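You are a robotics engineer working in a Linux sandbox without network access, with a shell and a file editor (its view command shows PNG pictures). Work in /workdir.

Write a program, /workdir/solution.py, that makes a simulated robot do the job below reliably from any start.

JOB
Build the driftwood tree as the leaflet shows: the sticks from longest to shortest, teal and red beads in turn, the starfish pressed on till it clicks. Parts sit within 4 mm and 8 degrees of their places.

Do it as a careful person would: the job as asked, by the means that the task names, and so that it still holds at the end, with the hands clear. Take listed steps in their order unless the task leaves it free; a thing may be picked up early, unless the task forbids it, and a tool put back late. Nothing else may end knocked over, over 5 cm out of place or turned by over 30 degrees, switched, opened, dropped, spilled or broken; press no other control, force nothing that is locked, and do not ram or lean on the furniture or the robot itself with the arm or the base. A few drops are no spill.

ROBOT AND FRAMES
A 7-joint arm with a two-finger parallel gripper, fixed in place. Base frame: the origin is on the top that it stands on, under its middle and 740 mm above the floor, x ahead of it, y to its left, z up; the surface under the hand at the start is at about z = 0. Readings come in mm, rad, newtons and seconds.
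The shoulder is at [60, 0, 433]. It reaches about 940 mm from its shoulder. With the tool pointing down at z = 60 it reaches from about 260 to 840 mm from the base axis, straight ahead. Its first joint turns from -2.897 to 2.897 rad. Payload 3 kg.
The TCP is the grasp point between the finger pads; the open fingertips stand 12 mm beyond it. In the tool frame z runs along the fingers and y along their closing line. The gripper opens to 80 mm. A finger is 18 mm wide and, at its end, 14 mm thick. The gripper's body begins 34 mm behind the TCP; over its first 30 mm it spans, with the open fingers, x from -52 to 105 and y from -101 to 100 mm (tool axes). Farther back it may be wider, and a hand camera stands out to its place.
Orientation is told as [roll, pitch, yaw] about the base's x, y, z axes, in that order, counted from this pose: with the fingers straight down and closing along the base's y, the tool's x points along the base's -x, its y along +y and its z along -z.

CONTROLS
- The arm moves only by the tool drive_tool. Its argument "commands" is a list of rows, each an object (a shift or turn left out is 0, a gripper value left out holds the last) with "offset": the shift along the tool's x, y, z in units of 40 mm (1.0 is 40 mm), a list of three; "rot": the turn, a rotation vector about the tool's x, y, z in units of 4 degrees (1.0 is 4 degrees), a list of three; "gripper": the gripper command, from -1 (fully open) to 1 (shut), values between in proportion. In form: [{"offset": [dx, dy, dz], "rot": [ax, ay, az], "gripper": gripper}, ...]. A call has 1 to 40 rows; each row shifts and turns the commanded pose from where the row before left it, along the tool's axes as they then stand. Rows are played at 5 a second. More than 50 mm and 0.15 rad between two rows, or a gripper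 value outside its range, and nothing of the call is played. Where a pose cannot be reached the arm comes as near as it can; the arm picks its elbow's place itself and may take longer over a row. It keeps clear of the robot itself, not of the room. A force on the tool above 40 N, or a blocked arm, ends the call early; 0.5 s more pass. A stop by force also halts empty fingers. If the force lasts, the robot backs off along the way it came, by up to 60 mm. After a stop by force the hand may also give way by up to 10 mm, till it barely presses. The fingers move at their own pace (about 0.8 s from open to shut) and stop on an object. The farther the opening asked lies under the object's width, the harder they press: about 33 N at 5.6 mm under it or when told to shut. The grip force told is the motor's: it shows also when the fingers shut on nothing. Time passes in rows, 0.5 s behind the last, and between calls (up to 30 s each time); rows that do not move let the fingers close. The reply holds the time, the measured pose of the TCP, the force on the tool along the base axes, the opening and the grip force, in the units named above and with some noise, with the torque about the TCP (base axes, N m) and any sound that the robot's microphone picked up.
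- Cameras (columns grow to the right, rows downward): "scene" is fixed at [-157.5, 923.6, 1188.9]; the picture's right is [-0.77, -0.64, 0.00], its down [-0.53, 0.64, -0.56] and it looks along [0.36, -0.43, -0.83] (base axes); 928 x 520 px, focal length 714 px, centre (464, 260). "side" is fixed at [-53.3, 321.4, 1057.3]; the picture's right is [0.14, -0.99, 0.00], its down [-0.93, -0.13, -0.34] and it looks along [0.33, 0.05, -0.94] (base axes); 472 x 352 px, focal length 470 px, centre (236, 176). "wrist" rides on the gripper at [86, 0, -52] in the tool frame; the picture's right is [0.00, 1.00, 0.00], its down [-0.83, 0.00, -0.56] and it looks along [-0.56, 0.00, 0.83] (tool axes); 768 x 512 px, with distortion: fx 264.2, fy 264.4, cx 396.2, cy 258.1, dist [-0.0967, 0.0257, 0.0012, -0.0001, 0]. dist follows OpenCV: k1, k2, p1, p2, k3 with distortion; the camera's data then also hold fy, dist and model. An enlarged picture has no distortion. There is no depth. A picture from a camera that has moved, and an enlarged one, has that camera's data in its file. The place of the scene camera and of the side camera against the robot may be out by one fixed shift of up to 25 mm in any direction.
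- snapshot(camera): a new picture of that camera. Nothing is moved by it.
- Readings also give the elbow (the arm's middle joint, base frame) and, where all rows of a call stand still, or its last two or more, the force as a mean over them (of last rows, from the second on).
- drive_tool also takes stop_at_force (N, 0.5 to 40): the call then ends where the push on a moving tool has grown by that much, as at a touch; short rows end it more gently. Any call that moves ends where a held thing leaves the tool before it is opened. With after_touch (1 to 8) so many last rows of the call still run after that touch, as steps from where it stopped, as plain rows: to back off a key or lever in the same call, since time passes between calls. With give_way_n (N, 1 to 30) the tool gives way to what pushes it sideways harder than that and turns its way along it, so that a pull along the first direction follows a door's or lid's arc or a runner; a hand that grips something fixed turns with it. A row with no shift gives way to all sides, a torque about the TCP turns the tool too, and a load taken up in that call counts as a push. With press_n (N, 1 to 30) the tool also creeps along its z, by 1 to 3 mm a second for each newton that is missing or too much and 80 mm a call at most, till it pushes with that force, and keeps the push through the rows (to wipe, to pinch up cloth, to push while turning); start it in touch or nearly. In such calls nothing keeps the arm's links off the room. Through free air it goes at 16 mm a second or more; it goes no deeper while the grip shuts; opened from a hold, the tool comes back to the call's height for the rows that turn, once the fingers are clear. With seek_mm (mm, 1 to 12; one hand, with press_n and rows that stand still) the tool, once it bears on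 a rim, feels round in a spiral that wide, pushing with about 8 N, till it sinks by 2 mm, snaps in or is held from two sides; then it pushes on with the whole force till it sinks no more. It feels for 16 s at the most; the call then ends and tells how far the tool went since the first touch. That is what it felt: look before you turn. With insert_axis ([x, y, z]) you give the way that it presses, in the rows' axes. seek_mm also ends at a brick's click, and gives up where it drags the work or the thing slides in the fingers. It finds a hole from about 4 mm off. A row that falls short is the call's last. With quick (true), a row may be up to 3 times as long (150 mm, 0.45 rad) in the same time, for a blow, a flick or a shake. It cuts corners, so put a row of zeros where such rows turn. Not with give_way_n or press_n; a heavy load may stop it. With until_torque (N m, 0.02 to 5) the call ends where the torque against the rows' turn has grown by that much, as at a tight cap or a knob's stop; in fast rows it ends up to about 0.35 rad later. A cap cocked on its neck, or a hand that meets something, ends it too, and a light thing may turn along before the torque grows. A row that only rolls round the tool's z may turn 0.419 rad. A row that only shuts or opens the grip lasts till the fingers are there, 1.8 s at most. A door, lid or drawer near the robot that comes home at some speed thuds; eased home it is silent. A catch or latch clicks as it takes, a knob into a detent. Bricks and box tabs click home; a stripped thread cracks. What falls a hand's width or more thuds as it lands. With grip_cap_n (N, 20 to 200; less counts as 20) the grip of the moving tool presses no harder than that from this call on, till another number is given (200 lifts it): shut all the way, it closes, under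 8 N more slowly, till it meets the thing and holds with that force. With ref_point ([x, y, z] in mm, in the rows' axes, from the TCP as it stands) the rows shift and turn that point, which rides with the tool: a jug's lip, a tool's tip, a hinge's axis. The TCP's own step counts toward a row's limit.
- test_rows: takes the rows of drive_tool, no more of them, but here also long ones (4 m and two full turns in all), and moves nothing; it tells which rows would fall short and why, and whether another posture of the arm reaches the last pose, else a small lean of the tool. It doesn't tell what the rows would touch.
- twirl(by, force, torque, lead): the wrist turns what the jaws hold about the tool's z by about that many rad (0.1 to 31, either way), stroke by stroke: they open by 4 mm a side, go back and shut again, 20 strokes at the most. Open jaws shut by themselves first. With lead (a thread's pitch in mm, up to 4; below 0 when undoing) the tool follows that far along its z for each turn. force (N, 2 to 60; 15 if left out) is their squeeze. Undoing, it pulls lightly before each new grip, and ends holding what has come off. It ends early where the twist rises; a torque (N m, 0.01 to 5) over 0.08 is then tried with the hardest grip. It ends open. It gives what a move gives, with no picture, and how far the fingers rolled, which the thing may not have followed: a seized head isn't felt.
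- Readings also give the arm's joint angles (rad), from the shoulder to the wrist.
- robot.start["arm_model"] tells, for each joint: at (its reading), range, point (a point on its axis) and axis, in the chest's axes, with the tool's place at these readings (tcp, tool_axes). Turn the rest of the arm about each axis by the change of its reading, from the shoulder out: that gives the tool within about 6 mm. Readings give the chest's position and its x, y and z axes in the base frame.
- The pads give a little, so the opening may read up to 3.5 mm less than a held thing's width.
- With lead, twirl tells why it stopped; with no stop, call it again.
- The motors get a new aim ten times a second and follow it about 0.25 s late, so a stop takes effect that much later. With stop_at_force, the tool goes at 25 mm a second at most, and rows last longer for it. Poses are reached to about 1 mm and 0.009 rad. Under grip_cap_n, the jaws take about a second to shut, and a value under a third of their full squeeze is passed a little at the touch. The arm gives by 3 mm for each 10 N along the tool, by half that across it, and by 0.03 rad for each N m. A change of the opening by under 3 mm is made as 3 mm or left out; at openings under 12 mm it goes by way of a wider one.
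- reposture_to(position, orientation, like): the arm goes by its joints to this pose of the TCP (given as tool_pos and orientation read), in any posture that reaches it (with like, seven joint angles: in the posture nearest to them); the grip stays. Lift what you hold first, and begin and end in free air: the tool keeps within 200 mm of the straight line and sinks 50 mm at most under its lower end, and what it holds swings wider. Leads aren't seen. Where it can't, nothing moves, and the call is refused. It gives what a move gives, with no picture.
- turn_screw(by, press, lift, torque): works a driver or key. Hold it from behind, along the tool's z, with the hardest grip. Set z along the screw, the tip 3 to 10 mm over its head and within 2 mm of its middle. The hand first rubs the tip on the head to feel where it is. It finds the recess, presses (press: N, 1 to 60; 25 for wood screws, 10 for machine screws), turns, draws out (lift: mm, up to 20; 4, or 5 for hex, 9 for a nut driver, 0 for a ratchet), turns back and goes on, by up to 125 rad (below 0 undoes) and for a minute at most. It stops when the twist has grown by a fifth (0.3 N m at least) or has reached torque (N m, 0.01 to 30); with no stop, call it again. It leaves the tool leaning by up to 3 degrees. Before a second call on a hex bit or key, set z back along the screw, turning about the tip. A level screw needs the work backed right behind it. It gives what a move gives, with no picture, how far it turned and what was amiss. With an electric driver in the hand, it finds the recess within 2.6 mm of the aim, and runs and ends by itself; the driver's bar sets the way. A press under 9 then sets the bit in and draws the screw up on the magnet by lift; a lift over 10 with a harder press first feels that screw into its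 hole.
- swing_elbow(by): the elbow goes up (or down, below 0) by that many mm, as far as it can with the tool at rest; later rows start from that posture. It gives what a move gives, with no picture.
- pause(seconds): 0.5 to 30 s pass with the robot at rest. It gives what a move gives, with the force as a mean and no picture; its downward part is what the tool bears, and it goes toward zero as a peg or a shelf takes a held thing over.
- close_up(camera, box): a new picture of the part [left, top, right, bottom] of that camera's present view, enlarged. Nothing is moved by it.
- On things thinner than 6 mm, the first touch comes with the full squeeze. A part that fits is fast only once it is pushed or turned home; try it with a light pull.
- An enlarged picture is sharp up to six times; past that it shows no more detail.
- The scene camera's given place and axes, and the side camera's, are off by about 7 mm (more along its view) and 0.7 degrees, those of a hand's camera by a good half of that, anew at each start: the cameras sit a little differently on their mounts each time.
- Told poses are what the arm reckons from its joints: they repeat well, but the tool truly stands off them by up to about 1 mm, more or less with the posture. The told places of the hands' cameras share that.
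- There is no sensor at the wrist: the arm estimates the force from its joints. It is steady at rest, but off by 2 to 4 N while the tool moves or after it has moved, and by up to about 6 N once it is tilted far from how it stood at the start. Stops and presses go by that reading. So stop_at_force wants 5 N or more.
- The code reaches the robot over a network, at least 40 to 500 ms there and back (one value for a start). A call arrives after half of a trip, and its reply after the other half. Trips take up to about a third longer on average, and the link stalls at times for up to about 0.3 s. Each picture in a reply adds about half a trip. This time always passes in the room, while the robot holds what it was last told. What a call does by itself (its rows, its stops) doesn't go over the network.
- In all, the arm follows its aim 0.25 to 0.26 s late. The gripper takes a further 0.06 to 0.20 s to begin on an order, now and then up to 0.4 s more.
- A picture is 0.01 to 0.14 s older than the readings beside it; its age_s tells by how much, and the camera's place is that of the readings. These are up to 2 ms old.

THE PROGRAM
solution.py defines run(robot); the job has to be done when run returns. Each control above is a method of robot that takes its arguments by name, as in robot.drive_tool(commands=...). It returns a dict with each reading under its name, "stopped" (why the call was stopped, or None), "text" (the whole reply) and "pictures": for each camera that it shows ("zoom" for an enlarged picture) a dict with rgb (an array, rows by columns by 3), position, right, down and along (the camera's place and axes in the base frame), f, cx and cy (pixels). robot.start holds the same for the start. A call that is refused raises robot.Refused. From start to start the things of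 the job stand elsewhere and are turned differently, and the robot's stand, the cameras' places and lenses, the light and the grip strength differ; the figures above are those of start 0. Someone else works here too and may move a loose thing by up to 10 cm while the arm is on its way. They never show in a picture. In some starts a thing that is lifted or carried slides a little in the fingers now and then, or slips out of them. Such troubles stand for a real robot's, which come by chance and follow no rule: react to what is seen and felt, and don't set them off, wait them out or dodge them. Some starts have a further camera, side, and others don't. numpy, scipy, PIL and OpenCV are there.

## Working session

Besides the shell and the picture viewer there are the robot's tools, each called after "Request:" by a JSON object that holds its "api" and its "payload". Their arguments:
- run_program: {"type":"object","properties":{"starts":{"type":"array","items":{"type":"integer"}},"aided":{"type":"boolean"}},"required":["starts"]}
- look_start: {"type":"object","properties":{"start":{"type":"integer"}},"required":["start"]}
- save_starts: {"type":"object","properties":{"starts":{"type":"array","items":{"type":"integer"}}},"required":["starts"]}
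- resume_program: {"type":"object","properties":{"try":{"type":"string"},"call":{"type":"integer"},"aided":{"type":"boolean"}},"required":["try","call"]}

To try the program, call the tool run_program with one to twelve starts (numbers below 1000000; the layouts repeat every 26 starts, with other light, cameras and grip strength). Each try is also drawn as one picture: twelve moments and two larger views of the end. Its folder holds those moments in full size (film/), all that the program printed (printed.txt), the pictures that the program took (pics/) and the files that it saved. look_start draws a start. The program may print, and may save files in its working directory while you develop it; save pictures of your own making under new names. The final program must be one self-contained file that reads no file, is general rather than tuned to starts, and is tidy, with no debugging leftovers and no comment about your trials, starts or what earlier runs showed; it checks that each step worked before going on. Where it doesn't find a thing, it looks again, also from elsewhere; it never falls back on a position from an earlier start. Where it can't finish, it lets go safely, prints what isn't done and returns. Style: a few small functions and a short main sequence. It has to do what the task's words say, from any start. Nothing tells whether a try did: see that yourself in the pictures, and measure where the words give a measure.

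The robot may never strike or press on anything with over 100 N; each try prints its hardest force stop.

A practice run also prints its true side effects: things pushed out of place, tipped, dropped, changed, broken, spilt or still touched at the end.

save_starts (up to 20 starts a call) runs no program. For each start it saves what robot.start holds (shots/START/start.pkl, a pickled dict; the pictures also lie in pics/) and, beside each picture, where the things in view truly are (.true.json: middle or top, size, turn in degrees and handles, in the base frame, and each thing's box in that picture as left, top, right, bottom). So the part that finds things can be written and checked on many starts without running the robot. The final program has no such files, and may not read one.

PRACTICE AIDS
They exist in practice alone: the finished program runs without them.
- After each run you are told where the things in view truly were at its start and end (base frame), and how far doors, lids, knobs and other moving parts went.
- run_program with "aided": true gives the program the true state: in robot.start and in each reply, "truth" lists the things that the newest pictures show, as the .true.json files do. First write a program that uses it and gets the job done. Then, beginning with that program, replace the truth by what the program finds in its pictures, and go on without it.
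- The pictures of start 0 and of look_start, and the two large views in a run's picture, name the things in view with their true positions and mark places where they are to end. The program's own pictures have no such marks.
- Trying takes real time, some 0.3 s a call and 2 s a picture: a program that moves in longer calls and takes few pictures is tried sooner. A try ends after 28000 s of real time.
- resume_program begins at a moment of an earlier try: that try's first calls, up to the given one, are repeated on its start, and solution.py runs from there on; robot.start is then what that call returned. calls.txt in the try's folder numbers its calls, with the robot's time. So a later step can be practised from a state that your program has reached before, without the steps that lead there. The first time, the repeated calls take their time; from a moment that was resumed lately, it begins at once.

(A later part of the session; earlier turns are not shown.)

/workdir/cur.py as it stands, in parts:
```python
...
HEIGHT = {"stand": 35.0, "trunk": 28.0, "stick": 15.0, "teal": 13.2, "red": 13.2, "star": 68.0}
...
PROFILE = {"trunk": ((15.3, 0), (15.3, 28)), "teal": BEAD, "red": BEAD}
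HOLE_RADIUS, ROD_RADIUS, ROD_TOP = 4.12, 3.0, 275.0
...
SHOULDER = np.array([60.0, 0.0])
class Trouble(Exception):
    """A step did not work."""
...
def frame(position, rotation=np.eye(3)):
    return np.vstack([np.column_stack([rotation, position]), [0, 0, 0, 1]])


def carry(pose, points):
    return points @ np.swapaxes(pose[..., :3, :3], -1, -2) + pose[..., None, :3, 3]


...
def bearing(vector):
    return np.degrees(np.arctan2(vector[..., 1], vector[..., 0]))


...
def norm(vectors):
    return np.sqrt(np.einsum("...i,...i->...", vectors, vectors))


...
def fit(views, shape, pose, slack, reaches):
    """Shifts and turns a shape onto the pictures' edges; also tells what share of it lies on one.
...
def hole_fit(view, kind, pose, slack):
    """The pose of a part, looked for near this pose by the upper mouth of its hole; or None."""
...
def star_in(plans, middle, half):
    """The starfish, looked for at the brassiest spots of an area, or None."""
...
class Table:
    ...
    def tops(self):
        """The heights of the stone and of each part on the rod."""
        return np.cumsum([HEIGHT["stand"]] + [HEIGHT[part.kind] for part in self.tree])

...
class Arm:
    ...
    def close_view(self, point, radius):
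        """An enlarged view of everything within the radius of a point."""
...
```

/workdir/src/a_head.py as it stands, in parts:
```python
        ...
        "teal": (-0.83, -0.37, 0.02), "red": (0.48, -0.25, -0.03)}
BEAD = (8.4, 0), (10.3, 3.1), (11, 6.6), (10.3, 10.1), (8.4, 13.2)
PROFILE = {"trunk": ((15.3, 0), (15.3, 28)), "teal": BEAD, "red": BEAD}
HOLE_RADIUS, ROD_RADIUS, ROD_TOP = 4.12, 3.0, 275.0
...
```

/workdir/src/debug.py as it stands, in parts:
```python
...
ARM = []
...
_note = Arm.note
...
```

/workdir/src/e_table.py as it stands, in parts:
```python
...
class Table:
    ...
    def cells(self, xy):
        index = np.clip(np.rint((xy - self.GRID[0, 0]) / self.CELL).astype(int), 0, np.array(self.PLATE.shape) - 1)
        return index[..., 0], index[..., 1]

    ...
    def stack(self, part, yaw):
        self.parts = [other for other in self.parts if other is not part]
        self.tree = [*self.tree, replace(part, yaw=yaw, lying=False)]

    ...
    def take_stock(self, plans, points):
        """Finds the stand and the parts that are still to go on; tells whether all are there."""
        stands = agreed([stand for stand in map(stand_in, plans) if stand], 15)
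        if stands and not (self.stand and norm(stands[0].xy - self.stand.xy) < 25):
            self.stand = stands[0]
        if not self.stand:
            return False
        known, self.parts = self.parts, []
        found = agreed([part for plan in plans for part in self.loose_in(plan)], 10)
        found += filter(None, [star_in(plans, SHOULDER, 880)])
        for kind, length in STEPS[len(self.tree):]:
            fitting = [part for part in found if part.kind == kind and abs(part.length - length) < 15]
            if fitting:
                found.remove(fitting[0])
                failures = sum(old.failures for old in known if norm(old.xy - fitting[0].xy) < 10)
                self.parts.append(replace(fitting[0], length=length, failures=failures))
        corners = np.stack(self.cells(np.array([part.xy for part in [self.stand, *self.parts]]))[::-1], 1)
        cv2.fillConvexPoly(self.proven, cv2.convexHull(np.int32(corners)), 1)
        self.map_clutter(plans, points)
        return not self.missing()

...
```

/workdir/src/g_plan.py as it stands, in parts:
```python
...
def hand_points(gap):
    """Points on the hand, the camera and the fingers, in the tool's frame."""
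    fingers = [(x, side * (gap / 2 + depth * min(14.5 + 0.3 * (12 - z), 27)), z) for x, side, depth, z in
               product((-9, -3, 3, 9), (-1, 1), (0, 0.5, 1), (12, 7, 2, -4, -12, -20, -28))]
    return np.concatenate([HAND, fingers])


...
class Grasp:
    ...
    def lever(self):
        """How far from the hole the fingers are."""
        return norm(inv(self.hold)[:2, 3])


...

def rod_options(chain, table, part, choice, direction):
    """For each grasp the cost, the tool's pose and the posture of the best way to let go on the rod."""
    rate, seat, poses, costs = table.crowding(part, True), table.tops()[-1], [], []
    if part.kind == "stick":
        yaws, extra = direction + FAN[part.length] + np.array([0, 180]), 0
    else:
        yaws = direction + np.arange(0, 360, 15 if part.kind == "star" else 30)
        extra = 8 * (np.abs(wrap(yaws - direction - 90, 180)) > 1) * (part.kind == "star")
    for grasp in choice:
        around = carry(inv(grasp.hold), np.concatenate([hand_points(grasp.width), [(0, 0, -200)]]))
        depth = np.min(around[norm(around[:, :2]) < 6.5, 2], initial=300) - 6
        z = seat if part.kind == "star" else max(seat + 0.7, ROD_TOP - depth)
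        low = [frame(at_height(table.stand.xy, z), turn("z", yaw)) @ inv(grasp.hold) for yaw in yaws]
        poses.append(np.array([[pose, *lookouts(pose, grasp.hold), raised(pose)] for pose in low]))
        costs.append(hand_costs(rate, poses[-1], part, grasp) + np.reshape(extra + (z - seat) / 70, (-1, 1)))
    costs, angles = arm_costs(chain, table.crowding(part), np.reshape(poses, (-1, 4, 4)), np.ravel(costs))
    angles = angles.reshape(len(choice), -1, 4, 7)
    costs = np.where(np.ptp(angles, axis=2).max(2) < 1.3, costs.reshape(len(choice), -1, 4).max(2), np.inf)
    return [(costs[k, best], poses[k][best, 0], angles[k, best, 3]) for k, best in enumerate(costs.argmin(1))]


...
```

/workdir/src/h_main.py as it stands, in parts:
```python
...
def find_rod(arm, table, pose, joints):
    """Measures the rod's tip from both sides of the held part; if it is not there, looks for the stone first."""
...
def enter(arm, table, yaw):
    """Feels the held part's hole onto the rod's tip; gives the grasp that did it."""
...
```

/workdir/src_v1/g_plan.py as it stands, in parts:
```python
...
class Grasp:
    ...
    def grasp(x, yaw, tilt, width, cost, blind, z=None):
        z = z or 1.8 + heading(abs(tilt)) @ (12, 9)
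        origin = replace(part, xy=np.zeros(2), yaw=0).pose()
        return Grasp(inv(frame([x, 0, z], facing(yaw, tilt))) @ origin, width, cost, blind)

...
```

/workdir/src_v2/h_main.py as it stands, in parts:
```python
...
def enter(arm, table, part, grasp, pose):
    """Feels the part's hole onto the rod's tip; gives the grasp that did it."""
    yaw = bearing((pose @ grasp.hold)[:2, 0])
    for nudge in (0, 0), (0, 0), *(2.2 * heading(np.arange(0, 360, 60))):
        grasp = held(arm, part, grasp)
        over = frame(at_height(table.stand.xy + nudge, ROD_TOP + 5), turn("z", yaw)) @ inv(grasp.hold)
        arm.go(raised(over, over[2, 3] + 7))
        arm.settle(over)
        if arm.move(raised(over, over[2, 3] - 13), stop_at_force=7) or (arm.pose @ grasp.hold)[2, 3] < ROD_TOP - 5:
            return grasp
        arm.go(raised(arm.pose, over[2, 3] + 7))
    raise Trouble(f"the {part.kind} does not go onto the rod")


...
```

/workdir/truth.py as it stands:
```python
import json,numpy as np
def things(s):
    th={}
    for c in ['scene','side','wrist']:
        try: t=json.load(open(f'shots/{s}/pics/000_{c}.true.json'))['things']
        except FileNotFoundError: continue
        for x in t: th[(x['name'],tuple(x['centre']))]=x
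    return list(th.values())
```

```bash
cd /workdir; cat src/h_main.py src/debug.py; cat build.sh
```

```text
# ---------------------------------------------------------------- looking

def survey(arm, table):
    """Looks over the whole table, from other places too if something is missing; tells whether all is there."""
    pairs = []
    arm.grip(80)
    for distance, first in ((470, -99), (600, -82), (370, -82)):
        azimuths = np.arange(first, 100, 33) * (1 if polar(arm.pose)[0] < 0 else -1)
        for azimuth, yaw in zip(azimuths, (90, -90) * 4):
            arm.travel(posed(azimuth, distance, yaw, 22, 410))
            left = arm.view()
            arm.go(arm.pose @ frame(40 * Y))
            pairs.append((left, arm.view()))
        if not table.stand:
            arm.mount = true_mount(Plan(view.mounted(np.eye(4))) for pair in pairs for view in pair)
        pairs = [[view.mounted(arm.mount) for view in pair] for pair in pairs]
        points = np.concatenate([relief(*pair) for pair in pairs])
        if table.take_stock([Plan(view) for pair in pairs for view in pair], points):
            return True
    return False


def plan_over(arm, xy, aside=0):
    """A picture of a place from above."""
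    azimuth, distance = bearing(xy - SHOULDER), np.clip(norm(xy - SHOULDER), 350, 660)
    arm.travel(posed(azimuth + aside, distance, 90 if polar(arm.pose)[2] > -20 else -90, 22, 365))
    return Plan(arm.view())


def look_at(arm, table, part):
    """Looks at a part and its surroundings; tells whether the part is seen."""
    plan = plan_over(arm, part.xy)
    seen = table.refresh(plan)
    star = part.kind == "star" and star_in([plan], part.xy, 150)
    if star:
        part.xy, part.yaw, part.lying = star.xy, star.yaw, star.lying
    return bool(star) or part in seen


def measured(arm, spot):
    """The spot of a part on the table as a close view shows it, or None if the part is not there."""
    pose, height = spot.pose(), HEIGHT[spot.kind]
    if spot.kind == "star":
        view = arm.close_view(carry(pose, 30 * Z)[0], 50)
        pose, share = fit([view], star_outline, pose, np.array([4, 4, 0.3, 3, 3, 6]), (4, 2, 1))
        return replace(spot, xy=pose[:2, 3], yaw=bearing(pose[:2, 2 if spot.lying else 0])) if share > 0.4 else None
    view = arm.close_view(at_height(spot.xy, height), 22)
    pose = hole_fit(view, pose, height, np.array([5, 5, 10, 0, 0, 0]))
    if pose is None or abs(pose[2, 3]) > 0.12 * (view.eye[2] - height):
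        return None
    say("   height %.1f of %.0f" % (pose[2, 3], view.eye[2] - height))
    return replace(spot, xy=view.onto(carry(pose, height * Z)[0], height))


def held(arm):
    """The grasp as a close view shows it now."""
    part, grasp = arm.load
    meant, height = arm.pose @ grasp.hold, HEIGHT[part.kind]
    if part.kind == "star":
        view = arm.close_view(carry(meant, 20 * Z)[0], 42)
        pose, share = fit([view], star_outline, meant, np.array([3, 3, 3, 4, 4, 4]), (4, 2, 1, 0.6))
        fast = share > 0.18
    else:
        pose = hole_fit(arm.close_view(carry(meant, height * Z)[0], 20), meant, height, np.array([3, 3, 2, 0, 0, 0]))
        fast = pose is not None and norm((pose - meant)[:3, 3]) < 3 + part.failures + grasp.lever() / 20
    if not fast or arm.gap < grasp.width - 5:
        raise Trouble(f"the {part.kind} has slipped")
    return replace(grasp, hold=inv(arm.pose) @ pose)


def find_rod(arm, table, pose, joints):
    """Measures the rod's tip from both sides of the held part; if it is not there, looks for the stone first."""
    for _ in range(2):
        pose = frame(at_height(table.stand.xy - (pose @ arm.load[1].hold)[:2, 3], 0)) @ pose
        arm.travel(raised(pose), joints)
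        views = []
        for lookout in lookouts(pose, held(arm).hold):
            arm.go(lookout)
            views.append(arm.close_view(at_height(table.stand.xy, ROD_TOP - 10), 28))
        xy = rod_fit(views, table.stand.xy, max(table.tops()[-1] + 4, 245))
        if xy is not None:
            table.stand.xy = xy
            return
        table.stand = stand_in(plan_over(arm, table.stand.xy, 8)) or table.stand
    raise Trouble("the rod is not where it was seen")


def sits(arm, table):
    """Whether the newest part is seen around the rod, on top of the others."""
    plan = plan_over(arm, table.stand.xy, 8)
    tints = plan.behind(plan.tint, at_height(table.stand.xy + 7 * heading(np.arange(0, 360, 20)), table.tops()[-1]))
    return table.tree[-1].kind == min(TINT, key=lambda kind: np.median(norm(tints - TINT[kind])))


# ---------------------------------------------------------------- handling

def first_reachable(arm, options):
    """Goes over the first option whose way down the robot itself also accepts."""
    for spot, grasp, way, joints in islice(options, 8):
        arm.travel(way[-1], joints)
        if arm.reaches(*way[::-1]):
            return spot, grasp, way
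    return None


def touch_down(arm, pose):
    """Feels down toward a pose and a little beyond; tells whether the hand came to rest near it."""
    free = arm.move(raised(pose, pose[2, 3] + 3), stop_at_force=7)
    free = free and arm.move(raised(pose, pose[2, 3] - 6), step=1, stop_at_force=6)
    return not free and arm.pose[2, 3] < pose[2, 3] + 8


def pick(arm, part, options):
    """Takes the part and lifts it; tells whether there was a way to."""
    chosen = first_reachable(arm, options)
    if not chosen:
        return False
    spot, grasp, way = chosen
    arm.grip(grasp.opening)
    arm.way_out = way[1:]
    arm.go(way[3], *([way[2] + 0.4 * (way[3] - way[2])] if part.kind == "star" else way[2:0:-1]))
    seen = measured(arm, spot)
    if not seen or norm(seen.xy - spot.xy) > 7:
        raise Trouble(f"the {part.kind} is not where it was seen")
    way[:2] = [seen.pose() @ inv(spot.pose()) @ pose for pose in way[:2]]
    arm.way_out = way[1:]
    arm.go(*way[2:0:-1] if part.kind == "star" else way[1:2])
    arm.settle(way[1])
    if not arm.move(way[0], stop_at_force=8) and arm.pose[2, 3] > way[0][2, 3] + 2.5:
        raise Trouble(f"the fingers met something above the {part.kind}")
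    hold = inv(arm.pose) @ seen.pose() @ grasp.drag
    say("   joints", np.round(arm.joints - arm.chain.inverse(arm.pose[None])[0][0], 2))
    arm.grip(0)
    if not -10 < arm.gap - grasp.width < 4:
        arm.grip(grasp.opening)
        raise Trouble(f"the fingers did not close on the {part.kind}")
    arm.load = part, replace(grasp, hold=hold, width=arm.gap, opening=grasp.width + 13, drag=np.eye(4))
    arm.withdraw()
    return True


def put_down(arm, table):
    """Lays the held part on open wood, or else back where it was."""
    part, grasp = arm.load
    for last in False, False, False, True:
        spots = [replace(part)] if last else free_spots(table, part)
        chosen = first_reachable(arm, table_options(arm.chain, table, part, spots, [grasp]))
        if chosen:
            spot, _, way = chosen
            arm.way_out = way[1:]
            arm.go(*way[3:0:-1])
            if touch_down(arm, way[0]):
                arm.release()
                part.xy, part.yaw = spot.xy, spot.yaw
                return arm.withdraw()
            table.clutter[norm(table.GRID - spot.xy) < 60] += table.OFF_TABLE
    raise Trouble(f"there is no room to put the {part.kind} down")


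def slide_out(arm, table, part):
    """Slides a part that the hand does not fit around toward open wood."""
    chosen = first_reachable(arm, slide_options(arm.chain, table, part))
    if not chosen:
        raise Trouble(f"the hand cannot get at the {part.kind}")
    spot, _, way = chosen
    arm.grip(0)
    arm.way_out = way[1:]
    arm.go(*way[3:0:-1])
    if not touch_down(arm, way[0]):
        raise Trouble(f"the {part.kind} is not where it was seen")
    arm.way_out, start = [], arm.pose
    goal = frame(at_height(spot.xy - part.xy, 0)) @ start
    arm.move(goal, step=5, press_n=5, insert_axis=list(-start[2, :3]))
    part.xy = part.xy + (arm.pose - start)[:2, 3]
    arm.withdraw()


def enter(arm, table, yaw):
    """Feels the held part's hole onto the rod's tip; gives the grasp that did it."""
    for nudge in (0, 0), *(2 * heading(np.arange(45, 360, 90))):
        grasp = held(arm)
        over = frame(at_height(table.stand.xy + nudge, ROD_TOP + 4), turn("z", yaw)) @ inv(grasp.hold)
        arm.go(raised(over, over[2, 3] + 8))
        arm.settle(over)
        free = arm.move(raised(over, over[2, 3] - 13), step=2.5, stop_at_force=7)
        if free or (arm.pose @ grasp.hold)[2, 3] < ROD_TOP - 6:
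            return held(arm) if grasp.lever() > 20 else grasp
        arm.go(raised(arm.pose, over[2, 3] + 8))
    raise Trouble(f"the {arm.load[0].kind} does not go onto the rod")


def press_home(arm, seat):
    """Pushes the starfish down to about this height of the tool; tells whether it clicked."""
    arm.move(raised(arm.pose, seat), step=1, stop_at_force=6)
    z = arm.pose[2, 3]
    while not any(sound in str(arm.reply.get("heard")) for sound in ("snap", "click")):
        z -= 0.6
        if z < seat - 12 or arm.reply["wrist_force"][2] > 31:
            return False
        arm.move(raised(arm.pose, z))
        say("   press", arm.reply["tool_pos"], arm.reply["wrist_force"], arm.reply["torque"], z, seat)
    return True


def thread(arm, table):
    """Puts the held part on the rod and lowers it as far as the hand can follow."""
    part, grasp = arm.load
    (cost, pose, joints), = rod_options(arm.chain, table, part, [grasp], table.direction)
    if not np.isfinite(cost):
        raise Trouble(f"the hand cannot bring the {part.kind} to the rod")
    goal = pose @ grasp.hold
    find_rod(arm, table, pose, joints)
    grasp = enter(arm, table, bearing(goal[:2, 0]))
    z = arm.pose[2, 3] + goal[2, 3] - (arm.pose @ grasp.hold)[2, 3]
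    if part.kind == "star":
        table.clicked = press_home(arm, z)
    else:
        arm.move(raised(arm.pose, z), stop_at_force=12)
    table.stack(part, bearing(goal[:2, 0]))
    arm.release()
    if part.kind == "star":
        arm.grip(80)
        arm.go(arm.pose @ frame(-45 * Z))
    arm.withdraw()


# ---------------------------------------------------------------- the job

def move_aside(arm, table, part):
    """Moves a part from a tight spot to open wood."""
    part.moves += 1
    look_at(arm, table, part)
    if pick(arm, part, table_options(arm.chain, table, part, turned(part), rough_grasps(part))):
        put_down(arm, table)
    else:
        slide_out(arm, table, part)


def add(arm, table, part):
    """One try at putting a part on the tree; first moves aside what a stick could put out of reach."""
    for other in blocked_parts(arm.chain, table) if part.kind == "stick" else []:
        if other is not part and other.moves < 3:
            return move_aside(arm, table, other)
    look_at(arm, table, part)
    if not pick(arm, part, direct_options(arm.chain, table, part)):
        part.failures += part.moves > 1
        return move_aside(arm, table, part)
    thread(arm, table)
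    if part.kind != "star" and not sits(arm, table):
        top = table.tree.pop()
        survey(arm, table)
        if (part.kind, part.length) in table.missing():
            table.stack(top, top.yaw)


def recover(arm, table, part):
    """Gets the hand up and empty, and finds out where the part now is."""
    arm.note(arm.robot.pause(seconds=1))
    part, grasp = arm.load or (part, None)
    if grasp and arm.gap < grasp.width - 5:
        part.xy = (arm.pose @ grasp.hold)[:2, 3]
        say("LOST", short(part), short(arm.pose))
        arm.release()
    arm.withdraw()
    if arm.load:
        put_down(arm, table)
    part.failures += 1
    if part in table.parts and not (look_at(arm, table, part) and part.failures % 3):
        survey(arm, table)


def build(arm, table):
    """Adds the parts in their order, as long as there is progress."""
    tries, troubled = Counter(), None
    while len(table.tree) < len(STEPS) and tries[len(table.tree)] < 20:
        tries[len(table.tree)] += 1
        try:
            if troubled:
                recover(arm, table, troubled)
            if not table.next_part():
                survey(arm, table)
            troubled = table.next_part()
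            if not troubled:
                return
            add(arm, table, troubled)
            troubled = None
        except (Trouble, arm.robot.Refused) as trouble:
            print(f"Trying again: {trouble}.")


def finish(arm, table):
    """Presses on the starfish's top if it has not clicked yet, and takes the hand away."""
    if len(table.tree) == len(STEPS) and not table.clicked:
        azimuth, distance = polar(table.stand.pose())[:2]
        arm.travel(posed(azimuth, distance, 0, 0, 365))
        arm.grip(0)
        table.clicked = press_home(arm, table.tops()[-1] + 11)
    if arm.load:
        put_down(arm, table)
    plan_over(arm, table.stand.xy, 20)


def run(robot):
    arm, table = Arm(robot), Table()
    try:
        survey(arm, table)
        if table.stand:
            table.direction = best_direction(arm.chain, table)
            build(arm, table)
            finish(arm, table)
    except (Trouble, robot.Refused) as trouble:
        print(f"Stopped: {trouble}.")
    undone = [f"{kind} {length or ''}".strip() for kind, length in STEPS[len(table.tree):]]
    undone += ["the starfish's click"] * (not table.clicked)
    print("Not done: " + ", ".join(undone) if undone else "The tree is built.")


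# ---- dev logging (not part of the final program)
import pickle, time, traceback
cv2.setNumThreads(1)
LOG = {"views": [], "calls": [], "truth": {}}
OUT = open("debug.txt", "w")
ARM = []
def short(x):
    if isinstance(x, Part): return f"<{x.kind}{int(x.length) or ''} {np.round(x.xy,1)} {x.yaw:.0f}{' lying' if x.lying else ''}>"
    if isinstance(x, Grasp):
        t = inv(x.hold); return f"<grasp at {np.round(t[:3,3],1)} rv {np.round(Rotation.from_matrix(DOWN@t[:3,:3]).as_rotvec(degrees=True),1)} w {x.width:.1f}>"
    if isinstance(x, np.ndarray) and x.shape == (4, 4): return f"<pose {np.round(x[:3,3],1)} {np.round(polar(x)[2:4])}>"
    if isinstance(x, np.ndarray): return str(np.round(x, 2))
    if isinstance(x, (tuple, list)): return "(" + ", ".join(map(short, x[:3] if len(x) < 4 else x[:1])) + ")"
    if isinstance(x, float): return f"{x:.2f}"
    return str(x)[:90] if isinstance(x, (str, int, bool, np.bool_, type(None))) else ""
def say(*a):
    print(f"{ARM[0].reply['clock'] if ARM else 0:7.1f}", *a, file=OUT, flush=True)
def traced(name, keep=False):
    f = globals()[name]
    def g(*a, **k):
        t = time.process_time()
        try:
            r = f(*a, **k)
        except Trouble as e:
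            say(name, "TROUBLE", e); raise
        say(name, short([x for x in a if isinstance(x, (Part, str))]), "->", short(r), f"[{time.process_time()-t:.1f}s, view {len(LOG['views'])-1}]")
        return r
    globals()[name] = g
for _n in ("survey", "true_mount", "best_direction", "look_at", "measured", "first_reachable", "pick", "put_down", "held", "rod_fit", "enter", "press_home", "slide_out", "touch_down", "thread", "add", "star_in", "sits", "move_aside", "recover"):
    if _n in globals(): traced(_n)
_fit = fit
def fit(views, shape, pose, slack, reaches):
    r = _fit(views, shape, pose, slack, reaches)
    say("   fit share %.2f shift %s turn %s" % (r[1], np.round((r[0]-pose)[:3,3],2), np.round(Rotation.from_matrix(r[0][:3,:3]@pose[:3,:3].T).as_rotvec(degrees=True),1)))
    LOG["calls"].append(("fit", len(LOG["views"]) - 1, len(views), pose, r[0], [v.project(seen_outline(shape, r[0], v)[0]) for v in views]))
    return r
def _keep(f):
    def g(self, *a):
        v = f(self, *a); p = dict(v.picture); p["rgb"] = cv2.imencode(".jpg", p["rgb"], [1, 97])[1]
        LOG["views"].append((p, v.gap, self.mount, self.pose)); return v
    return g
Arm.view, Arm.close_view = _keep(Arm.view), _keep(Arm.close_view)
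_note = Arm.note
def note(self, reply):
    ARM[:] = [self]; _note(self, reply)
    if reply.get("stopped") or reply.get("heard") or "short" in reply["text"]:
        say("   reply", reply.get("stopped"), reply.get("heard"), reply["tool_pos"], reply["wrist_force"], reply["finger_gap"], [l for l in reply["text"].split("\n") if "short" in l][:1])
Arm.note = note
_stock = Table.take_stock
def take_stock(self, *a):
    r = _stock(self, *a); say("stock", r, short(self.stand), " ".join(map(short, self.parts))); LOG.setdefault("tables", []).append(([vars(p).copy() for p in self.parts], vars(self.stand).copy(), np.float16(self.clutter))); return r
Table.take_stock = take_stock
class Proxy:
    def __init__(self, r): self._r = r
    def __getattr__(self, n):
        f = getattr(self._r, n)
        if n not in ("snapshot", "close_up"): return f
        def g(**k):
            r = f(**k); LOG["truth"][len(LOG["views"])] = r.get("truth"); return r
        return g
def verdict(robot):
    T = robot.snapshot(camera="scene").get("truth"); LOG["end"] = T
    if not T: return
    T = T["things"] if isinstance(T, dict) else T
    st = [t for t in T if "stand" in t["name"]][0]
    on = sorted((t for t in T if t is not st and norm(np.subtract(t["centre"], st["centre"])[:2]) < 6), key=lambda t: t["centre"][2])
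    d = [wrap(t["yaw"] - FAN[min(FAN, key=lambda l: abs(l - t["size"][0]))] - TABLE[0].direction, 180) for t in on if "stick" in t["name"]]
    print("on rod", len(on), "top", on and on[-1]["foot_top_z"], "fan errors", np.round(d).astype(int), "tilt", max([t["tilt"] for t in on] or [0]))
TABLE = []
_init = Table.__init__
def init(self): _init(self); TABLE.append(self)
Table.__init__ = init
_run = run
def run(robot):
    try:
        _run(Proxy(robot)); verdict(robot)
    except Exception:
        say(traceback.format_exc()); print(traceback.format_exc()[-400:])
    finally:
        LOG["start"] = {k: v for k, v in robot.start.items() if k != "pictures"}
        pickle.dump(LOG, open("log.pkl", "wb"))
cat src/[a-z]_*.py > solution.py
[ "$1" = dev ] && cat src/debug.py >> solution.py
python3 -c "import ast;ast.parse(open('solution.py').read())"
```

```bash
cd /workdir; cat dev.py lg.py dbg.sh heldset.py t5.py; ls runs; ls view | head -50
```

```text
import glob,pickle,cv2,numpy as np
from truth import things
def load(s):
    return pickle.load(open(sorted(glob.glob(f'runs/0{{}}_start{s}/log.pkl'.format('[01][089]')))[0],'rb'))
def project(p,P):
    d=P-p['position']; z=np.maximum(d@p['along'],1e-3); x=d@p['right']/z; y=d@p['down']/z
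    if 'dist' in p:
        k1,k2,p1,p2,_=p['dist']; r=x*x+y*y; k=1+k1*r+k2*r*r
        x,y=x*k+2*p1*x*y+p2*(r+2*x*x), y*k+p1*(r+2*y*y)+2*p2*x*y
    return np.stack([x*p['f']+p['cx'],y*p.get('fy',p['f'])+p['cy']],-1)
def flat(p,c,half,res,z=0):
    g=np.arange(-half,half+res/2,res); X,Y=np.meshgrid(c[0]+g,c[1]+g,indexing='ij')
    uv=project(p,np.stack([X,Y,0*X+z],-1)).astype('f4')
    return cv2.remap(p['rgb'],uv[...,0],uv[...,1],cv2.INTER_CUBIC)
def show(name,ims,cols):
    ims=list(ims)
    while len(ims)%cols: ims.append(ims[0]*0)
    im=np.vstack([np.hstack(ims[i:i+cols]) for i in range(0,len(ims),cols)])
    cv2.imwrite(f'view/{name}.png',im[...,::-1] if im.ndim==3 else im)
def code(upto='z'):
    ns={'__name__':'__main__'}
    src=''.join(open(f).read() for f in sorted(glob.glob('src/[a-z]_*.py')) if f[4]<=upto)
    open('cur.py','w').write(src)
    import importlib,cur; importlib.reload(cur); return cur
def load2(s):
    return pickle.load(open(sorted(glob.glob(f'runs/*_start{s}/log.pkl'),key=lambda f:f[5:8] not in PAIRS)[0],'rb'))
PAIRS=('010',)
def truth_parts(s):
    out=[]
    for t in things(s):
        n=t['name']; k={'stone tree stand':'stand','trunk piece':'trunk','driftwood stick':'stick','teal bead':'teal','red bead':'red'}.get(n)
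        if k: out.append((k,np.array(t['centre'][:2],float),t))
    return out
def true_mount(C,s,pics):
    T=[t for t in truth_parts(s) if t[0]!='stand']; V=[C.View(p,80,np.eye(4)) for r,p in pics]; obs=[]
    for v in V:
        for q in C.parts_in(C.Plan(v)):
            d=[np.linalg.norm(q.xy-t[1]) for t in T]; i=np.argmin(d)
            if d[i]<22 and T[i][0]==q.kind: obs.append((v,v.project(np.r_[q.xy,C.HEIGHT[q.kind]]),np.r_[T[i][1],C.HEIGHT[q.kind]]))
    def res(m):
        for v in V: M=v.told@C.frame(m[:3],C.spin(m[3:])); v.eye,v.axes=M[:3,3],M[:3,:3]
        return np.concatenate([v.project(P)-uv for v,uv,P in obs])
    m=C.least_squares(res,np.zeros(6),loss='soft_l1',f_scale=.5).x
    return C.frame(m[:3],C.spin(m[3:]))
def six(M):
    from scipy.spatial.transform import Rotation as R
    return np.round(np.r_[M[:3,3],R.from_matrix(M[:3,:3]).as_rotvec(degrees=True)],2)
def ray(v,uv):
    p=v.picture; d=v.axes@np.array([(uv[0]+.5-p['cx'])/p['f'],(uv[1]+.5-p['cy'])/p['f'],1]); return v.eye,d/np.linalg.norm(d)
def tri(rs):
    A=sum(np.eye(3)-np.outer(d,d) for e,d in rs); b=sum((np.eye(3)-np.outer(d,d))@e for e,d in rs); return np.linalg.solve(A,b)
import pickle,cv2,numpy as np,glob,sys
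def log(run):
    L=pickle.load(open(glob.glob(f'runs/{run}*/log.pkl')[0] if '_' not in run else f'runs/{run}/log.pkl','rb'))
    return L
def view(C,L,i):
    p,gap,mount,pose=L['views'][i]; p=dict(p); p['rgb']=cv2.imdecode(p['rgb'],1); return C.View(p,gap,mount)
def overlay(L,i,w=480):
    p=L['views'][i][0]; im=cv2.imdecode(p['rgb'],1).copy()
    for c in L['calls']:
        if c[0]=='fit' and c[1]-c[2]<i<=c[1]:
            for u,v in c[5][i-c[1]+c[2]-1]: cv2.circle(im,(int(u*8),int(v*8)),12,(0,255,0),-1,cv2.LINE_AA,3)
    im=cv2.resize(im,(w,w*2//3),interpolation=cv2.INTER_AREA); cv2.putText(im,str(i),(5,20),0,.6,(255,255,0),2); return im
if __name__=='__main__':
    import dev
    L=log(sys.argv[1]); ids=list(eval(sys.argv[2])); cols=int(sys.argv[3]) if len(sys.argv)>3 else 3
    dev.show('a',[overlay(L,i,1440//max(cols,2)) for i in ids],cols)
# usage: dbg.sh run t0 t1
awk -v a=$2 -v b=$3 '$1>=a && $1<=b' runs/$1/debug.txt | grep -vE "^ *[0-9.]+ (add|thread|enter|recover|move_aside|pick|held) TROUBLE|fit share (1.00|0.9)|(add|thread|enter) \(" | sed -E 's/; the commanded pose[a-zA-Z,'"'"' ]*//; s/np.float64//g; s/ \[[0-9.]+s, view/ [v/; s/the force on the tool changed by as much as was asked/touch/; s/(measured|held|pick) \(.*\) ->/\1/' | cut -c1-${4:-170}
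import lg,dev,cv2,numpy as np,re,pickle,sys,glob
C=dev.code(); out=[]
for d in sorted(glob.glob(sys.argv[1])):
    run=d[5:]
    try: L=lg.log(run)
    except Exception: continue
    lines=open(d+'/debug.txt').read().split('\n'); g=None; last=0; n=0
    for l in lines:
        m=re.search(r'first_reachable \(\) -> \(<([a-z]+)\d* .*?<grasp at \[(.*?)\] rv \[(.*?)\]',l)
        if m: g=(m[1],np.array(m[2].split(),float),np.array(m[3].split(),float))
        if re.match(r' *[\d.]+ pick .*True',l): picked=g; n=0
        v=re.search(r'view (\d+)\]',l)
        if re.match(r' *[\d.]+ held ',l) and picked[0]!='star':
            i=int(v[1]) if v else last+1
            tool=C.frame(picked[1],C.DOWN@C.spin(picked[2])); pose=L['views'][i][3]
            T=L.get('truth',{}).get(i) or []
            t=[t for t in T if t['centre'][2]>262]
            out.append((run,i,picked[0],n,L['views'][i],pose@np.linalg.inv(tool),t[0] if t else None,picked[2][1])); n+=1; last=i
        if v: last=int(v[1])
pickle.dump(out,open('view/held.pkl','wb')); print(len(out))
import os; os.environ['OMP_NUM_THREADS']='1'
import dev,pickle,numpy as np,sys,cv2
from multiprocessing import Pool
cv2.setNumThreads(1)
C=dev.code(); H=pickle.load(open('view/held.pkl','rb'))
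_fit=C.fit; S=[]
def fit(*a):
    r=_fit(*a); S.append(r); return r
C.fit=fit
def one(k):
    run,i,kind,n,(p,gap,mount,_),meant,t,tilt=H[k]; p=dict(p); p['rgb']=cv2.imdecode(p['rgb'],1); v=C.View(p,gap,mount)
    S.clear(); r=10*(kind!='stick')
    ok=C.hole_fit(v,kind,meant,np.array([3,3,2,r,r,0])) is not None; pose,share=max(S,key=lambda x:x[1])
    d=(np.linalg.inv(meant)@pose)[:3,3]; tl=np.degrees(np.arccos(min(pose[2,2],1)))
    mid=C.carry(pose,C.HEIGHT[kind]/2*C.Z)[0]
    im=p['rgb'].copy()
    for u,w in v.project(C.seen_outline(C.partial(C.round_outline,kind),pose,v)[0]): cv2.circle(im,(int(u*8),int(w*8)),16,(0,255,0),-1,cv2.LINE_AA,3)
    im=cv2.resize(im,(360,240),interpolation=cv2.INTER_AREA); cv2.putText(im,str(k),(5,20),0,.6,(255,255,0),2)
    return dict(k=k,run=run,i=i,kind=kind,n=n,ok=ok,share=share,d=d,tilt=tl,true=t and t['tilt'],err=t and mid-t['centre'],im=im,gt=tilt)
R=Pool(2).map(one,range(len(H)),8)
pickle.dump(R,open('view/heldR.pkl','wb'))
for kind in ('trunk','teal','red','stick'):
    r=[x for x in R if x['kind']==kind]; D=np.array([x['d'] for x in r]); E=np.array([x['err'] for x in r if x['true'] is not None])
    print(kind,len(r),'share',np.round(np.percentile([x['share'] for x in r],[0,5,50]),2),'d med',np.round(np.median(D,0),2),'mad',np.round(np.median(abs(D-np.median(D,0)),0),2),'tilt',np.round(np.percentile([x['tilt'] for x in r],[50,80]),1),'err',np.round(E.mean(0),1),np.round(E.std(0),1))
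for x in R:
    if not x['ok'] or np.linalg.norm(x['d'])>2.5 or x['tilt']>5 or (x['true'] or 0)>4: print(x['k'],x['run'],x['i'],x['kind'],x['n'],x['gt'],x['ok'],round(x['share'],2),np.round(x['d'],1),round(x['tilt']),x['true'],None if x['err'] is None else np.round(x['err'],1))
003_start0
004_start0
005_start0
006_start0
007_start0
008_start0
008_start15
008_start17
008_start3
008_start4
008_start7
009_start0
009_start15
010_start0
010_start1
010_start10
010_start11
010_start2
010_start3
010_start4
010_start5
010_start6
010_start7
010_start8
010_start9
011_start1
012_start1
013_start0
013_start1
013_start2
013_start3
013_start4
013_start5
013_start6
013_start7
014_start0
014_start1
014_start3
014_start4
014_start5
014_start6
014_start7
014_start8
015_start0
015_start5
a.png
held.pkl
heldR.pkl
leaflet.png
m.png
m2.png
mount0.pkl
mount1.pkl
mount10.pkl
mount11.pkl
mount15.pkl
mount17.pkl
mount2.pkl
mount3.pkl
mount4.pkl
mount5.pkl
mount6.pkl
mount7.pkl
mount8.pkl
mount9.pkl
scene0.png
scene12.png
scene16.png
scene20.png
scene24.png
scene4.png
scene8.png
star.png
table0.pkl
table1.pkl
table10.pkl
table11.pkl
table2.pkl
table3.pkl
table4.pkl
table5.pkl
table6.pkl
table7.pkl
table8.pkl
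table9.pkl
top0.png
top1.png
top2.png
```

```bash
cd /workdir; cp -r src src_v3; python3 - <<'E'
s=open('src/a_head.py').read()
s=s.replace('BEAD = (8.4, 0), (10.3, 3.1), (11, 6.6), (10.3, 10.1), (8.4, 13.2)','BEAD = (8.4, 0), (10.6, 3.1), (11.35, 6.6), (10.6, 10.1), (8.4, 13.2)')
s=s.replace('((15.3, 0), (15.3, 28))','((15.7, 0), (15.05, 28))')
open('src/a_head.py','w').write(s)
E
time python3 t5.py
```

```text
trunk 14 share [0.65 0.65 0.72] d med [-0.18 -0.21  0.02] mad [0.21 0.11 0.3 ] tilt [0.3 0.3] err [-0.5 -0.4 -0.4] [0.4 0.6 0.5]
teal 51 share [0.53 0.56 0.64] d med [-0.35 -0.04  0.49] mad [0.66 0.22 0.65] tilt [1.  8.5] err [-0.8 -0.3  0.9] [0.3 0.5 0.5]
red 25 share [0.5  0.51 0.64] d med [-0.11 -0.23  0.87] mad [0.48 0.36 0.44] tilt [1.1 1.6] err [-0.7 -0.5  0.3] [0.4 0.8 0.7]
stick 72 share [0.73 0.86 0.99] d med [-0.17 -0.15 -0.01] mad [0.47 0.29 0.55] tilt [0.3 0.4] err [-0.7 -0.3 -0.3] [0.5 0.5 0.6]
6 013_start0 45 stick 0 35.0 True 0.93 [-0.8 -0.4 -2.7] 0 None None
7 013_start0 48 stick 1 35.0 True 0.87 [-1.9 -0.4 -3.2] 0 None None
56 013_start3 62 teal 0 42.0 True 0.6 [-2.6  0.2 -0.9] 10 None None
57 013_start3 65 teal 1 42.0 True 0.62 [-2.9 -0.4 -0.6] 9 None None
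58 013_start3 66 teal 2 42.0 True 0.59 [-3.   0.  -0.6] 9 None None
59 013_start3 67 teal 3 42.0 True 0.6 [-3.   0.3  0.1] 9 None None
60 013_start3 68 teal 4 42.0 True 0.58 [-2.9  0.1 -0.9] 8 None None
61 013_start3 69 teal 5 42.0 True 0.58 [-4.  -0.  -0.1] 5 None None
62 013_start3 70 teal 6 42.0 True 0.6 [-4.6 -0.1 -0.1] 2 None None
90 013_start6 72 teal 0 42.0 True 0.6 [-1.  -0.1  0.1] 13 None None
91 013_start6 75 teal 1 42.0 True 0.6 [-0.9 -0.4  0.2] 13 None None
92 013_start6 76 teal 2 42.0 True 0.59 [-1.5 -0.4  0.3] 5 None None
102 015_start0 39 teal 1 42.0 True 0.69 [ 3.1  0.  -0.1] 19 19 [-0.3 -0.4  1.5]
103 015_start0 40 teal 2 42.0 True 0.65 [ 3.   0.4 -0.2] 19 19 [-1.   0.2  0.6]
104 015_start0 41 teal 3 42.0 True 0.63 [ 3.3  0.4 -0. ] 18 18 [-0.7  0.1  0.5]
105 015_start0 45 teal 0 42.0 True 0.68 [-3.2  0.1  1.9] 6 6 [-0.9 -0.   1.5]
108 015_start0 56 stick 0 35.0 True 0.89 [-2.2 -0.7 -4.5] 0 4 [-0.5 -0.4 -1.1]
109 015_start0 59 stick 1 35.0 True 0.98 [-2.1 -0.1 -4.7] 1 4 [-0.2 -0.4 -0.8]
110 015_start0 60 stick 2 35.0 True 0.98 [-2.1 -0.5 -4.5] 1 3 [-0.1 -1.3 -0.6]
115 015_start0 78 teal 0 42.0 True 0.63 [ 0.   0.4 -0.2] 13 13 [-0.2 -0.3  1.6]
116 015_start0 82 teal 0 42.0 True 0.68 [-2.7  0.3  1.6] 2 2 [-1.1  0.2  0.7]
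117 015_start0 85 teal 1 42.0 True 0.67 [-2.8  0.4  1.8] 2 2 [-0.9 -0.   1.2]
real	1m32.314s
user	3m0.639s
sys	0m0.636s
```

```bash
cd /workdir; python3 - <<'E'
def sub(f,a,b):
    s=open('src/'+f).read(); assert s.count(a)==1,(f,a,s.count(a)); open('src/'+f,'w').write(s.replace(a,b))
sub('h_main.py','pose = hole_fit(view, pose, height, np.array([5, 5, 10, 0, 0, 0]))','pose = hole_fit(view, spot.kind, pose, np.array([5, 5, 10, 0, 0, 0]))')
sub('h_main.py','''    meant, height = arm.pose @ grasp.hold, HEIGHT[part.kind]
    if part.kind == "star":
        view = arm.close_view(carry(meant, 20 * Z)[0], 42)
        pose, share = fit([view], star_outline, meant, np.array([3, 3, 3, 4, 4, 4]), (4, 2, 1, 0.6))
        fast = share > 0.18
    else:
        pose = hole_fit(arm.close_view(carry(meant, height * Z)[0], 20), meant, height, np.array([3, 3, 2, 0, 0, 0]))
        fast = pose is not None and norm((pose - meant)[:3, 3]) < 3 + part.failures + grasp.lever() / 20
    if not fast or arm.gap < grasp.width - 5:
        raise Trouble(f"the {part.kind} has slipped")
    return replace(grasp, hold=inv(arm.pose) @ pose)
''','''    meant, roll = arm.pose @ grasp.hold, 10 * (part.kind in PROFILE)
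    if part.kind == "star":
        view = arm.close_view(carry(meant, 20 * Z)[0], 42)
        pose, share = fit([view], star_outline, meant, np.array([3, 3, 3, 4, 4, 4]), (4, 2, 1, 0.6))
        fast = share > 0.18
    else:
        view = arm.close_view(carry(meant, HEIGHT[part.kind] * Z)[0], 20)
        pose = hole_fit(view, part.kind, meant, np.array([3, 3, 2, roll, roll, 0]))
        lean, shift = (np.inf, np.inf) if pose is None else norm((pose - meant)[:3, 2:].T)
        fast = max(20 * lean, shift - grasp.lever() / 20) < 5 + min(part.failures, 3)
    if not fast or arm.gap < grasp.width - 5:
        raise Trouble(f"the {part.kind} has slipped")
    return replace(grasp, hold=inv(arm.pose) @ (frame(pose[:3, 3], meant[:3, :3]) if roll else pose))
''')
sub('g_plan.py','''def rod_options(chain, table, part, choice, direction):
    """For each grasp the cost, the tool's pose and the posture of the best way to let go on the rod."""
''','''def lowest(table, part, grasp):
    """The height to which the part can be brought down the rod before the rod's tip meets the hand."""
    around = carry(inv(grasp.hold), hand_points(grasp.width))
    depth = np.min(around[norm(around[:, :2]) < 6.5, 2], initial=200) - 6
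    return table.tops()[-1] if part.kind == "star" else max(table.tops()[-1] + 0.7, ROD_TOP - depth)


def rod_options(chain, table, part, choice, direction):
    """For each grasp the cost, the tool's pose and the posture of the best way to let go on the rod."""
''')
s=open('src/g_plan.py').read(); print(s[s.index('        around = carry(inv(grasp.hold), np.conc'):][:400])
E
```

```text
        around = carry(inv(grasp.hold), np.concatenate([hand_points(grasp.width), [(0, 0, -200)]]))
        depth = np.min(around[norm(around[:, :2]) < 6.5, 2], initial=300) - 6
        z = seat if part.kind == "star" else max(seat + 0.7, ROD_TOP - depth)
        low = [frame(at_height(table.stand.xy, z), turn("z", yaw)) @ inv(grasp.hold) for yaw in yaws]
        poses.append(np.array([[pose, *loo
```

```bash
cd /workdir; python3 - <<'E'
def sub(f,a,b):
    s=open('src/'+f).read(); assert s.count(a)==1,(f,a,s.count(a)); open('src/'+f,'w').write(s.replace(a,b))
sub('g_plan.py','''        around = carry(inv(grasp.hold), np.concatenate([hand_points(grasp.width), [(0, 0, -200)]]))
        depth = np.min(around[norm(around[:, :2]) < 6.5, 2], initial=300) - 6
        z = seat if part.kind == "star" else max(seat + 0.7, ROD_TOP - depth)
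''','''        z = lowest(table, part, grasp)
''')
sub('g_plan.py','''    around = carry(inv(grasp.hold), hand_points(grasp.width))
    depth = np.min(around[norm(around[:, :2]) < 6.5, 2], initial=200) - 6
''','''    around = carry(inv(grasp.hold), np.concatenate([hand_points(grasp.width), [(0, 0, -200)]]))
    depth = np.min(around[norm(around[:, :2]) < 6.5, 2], initial=300) - 6
''')
sub('h_main.py','''    goal = pose @ grasp.hold
    find_rod(arm, table, pose, joints)
    grasp = enter(arm, table, bearing(goal[:2, 0]))
    z = arm.pose[2, 3] + goal[2, 3] - (arm.pose @ grasp.hold)[2, 3]
''','''    yaw = bearing((pose @ grasp.hold)[:2, 0])
    find_rod(arm, table, pose, joints)
    grasp = enter(arm, table, yaw)
    z = arm.pose[2, 3] + lowest(table, part, grasp) - (arm.pose @ grasp.hold)[2, 3]
''')
sub('h_main.py','table.stack(part, bearing(goal[:2, 0]))','table.stack(part, yaw)')
sub('e_table.py','''        if stands and not (self.stand and norm(stands[0].xy - self.stand.xy) < 25):
            self.stand = stands[0]
        if not self.stand:
''','''        stands = [stand for stand in stands if not self.stand or norm(stand.xy - self.stand.xy) < 140]
        if stands and not (self.stand and norm(stands[0].xy - self.stand.xy) < 25):
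            self.stand = stands[0]
        if not self.stand:
''')
sub('e_table.py','''        found += filter(None, [star_in(plans, SHOULDER, 880)])
''','''        found += filter(None, [star_in(plans, SHOULDER, 880)])
        found = [part for part in found if not self.tree or self.clutter[self.cells(part.xy)] < 45]
''')
sub('debug.py','''    ARM[:] = [self]; _note(self, reply)
''','''    ARM[:] = [self]; _note(self, reply)
    if reply["clock"] > 2700: raise RuntimeError("too long")
''')
sub('h_main.py','tries[len(table.tree)] < 20','tries[len(table.tree)] < 14')
E
grep -n "LOST\|TROUBLE\|left the tool\|leaves" runs/015_start5/debug.txt | head -20; grep -n "" runs/015_start5/calls.txt | sed -n 1,5p; wc -l runs/015_start5/calls.txt
```

```text
12:  149.4    reply stopped in row 4: the held thing left the tool; the commanded pose is now the measured one None [409.9, 39.0, 62.1] [-1.9, 2.1, -0.4] 0.0 []
13:  149.4 pick TROUBLE the arm was stopped: stopped in row 4: the held thing left the tool; the commanded pose is now the measured one
14:  149.4 add TROUBLE the arm was stopped: stopped in row 4: the held thing left the tool; the commanded pose is now the measured one
15:  151.1 LOST <trunk [409.8  39.5] 0> <pose [409.8  39.3  62. ] [-67.  42.]>
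76:  374.7 held TROUBLE the stick has slipped
77:  374.7 enter TROUBLE the stick has slipped
78:  374.7 thread TROUBLE the stick has slipped
79:  374.7 add TROUBLE the stick has slipped
149:  619.5 held TROUBLE the red has slipped
150:  619.5 thread TROUBLE the red has slipped
151:  619.5 add TROUBLE the red has slipped
164:  672.1    reply stopped in row 16: the held thing left the tool; the commanded pose is now the measured one thud [409.7, 23.9, 306.8] [-1.5, 1.2, -1.7] 0.0 []
165:  672.1 pick TROUBLE the arm was stopped: stopped in row 16: the held thing left the tool; the commanded pose is now the measured one
166:  672.1 add TROUBLE the arm was stopped: stopped in row 16: the held thing left the tool; the commanded pose is now the measured one
167:  673.8 LOST <red [409.8  24. ] 0> <pose [409.8  23.9 306.6] [-109.   42.]>
267:  998.3 held TROUBLE the stick has slipped
268:  998.3 thread TROUBLE the stick has slipped
269:  998.3 add TROUBLE the stick has slipped
282: 1049.4    reply stopped in row 8: the held thing left the tool; the commanded pose is now the measured one None [328.4, -395.5, 158.8] [-2.0, 1.5, 1.9] 0.0 []
283: 1049.4 pick TROUBLE the arm was stopped: stopped in row 8: the held thing left the tool; the commanded pose is now the measured one
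1:1 0.9 s drive_tool
2:2 2.0 s drive_tool
3:3 7.5 s drive_tool
4:4 10.4 s reposture_to
5:5 10.6 s snapshot
2018 runs/015_start5/calls.txt
```

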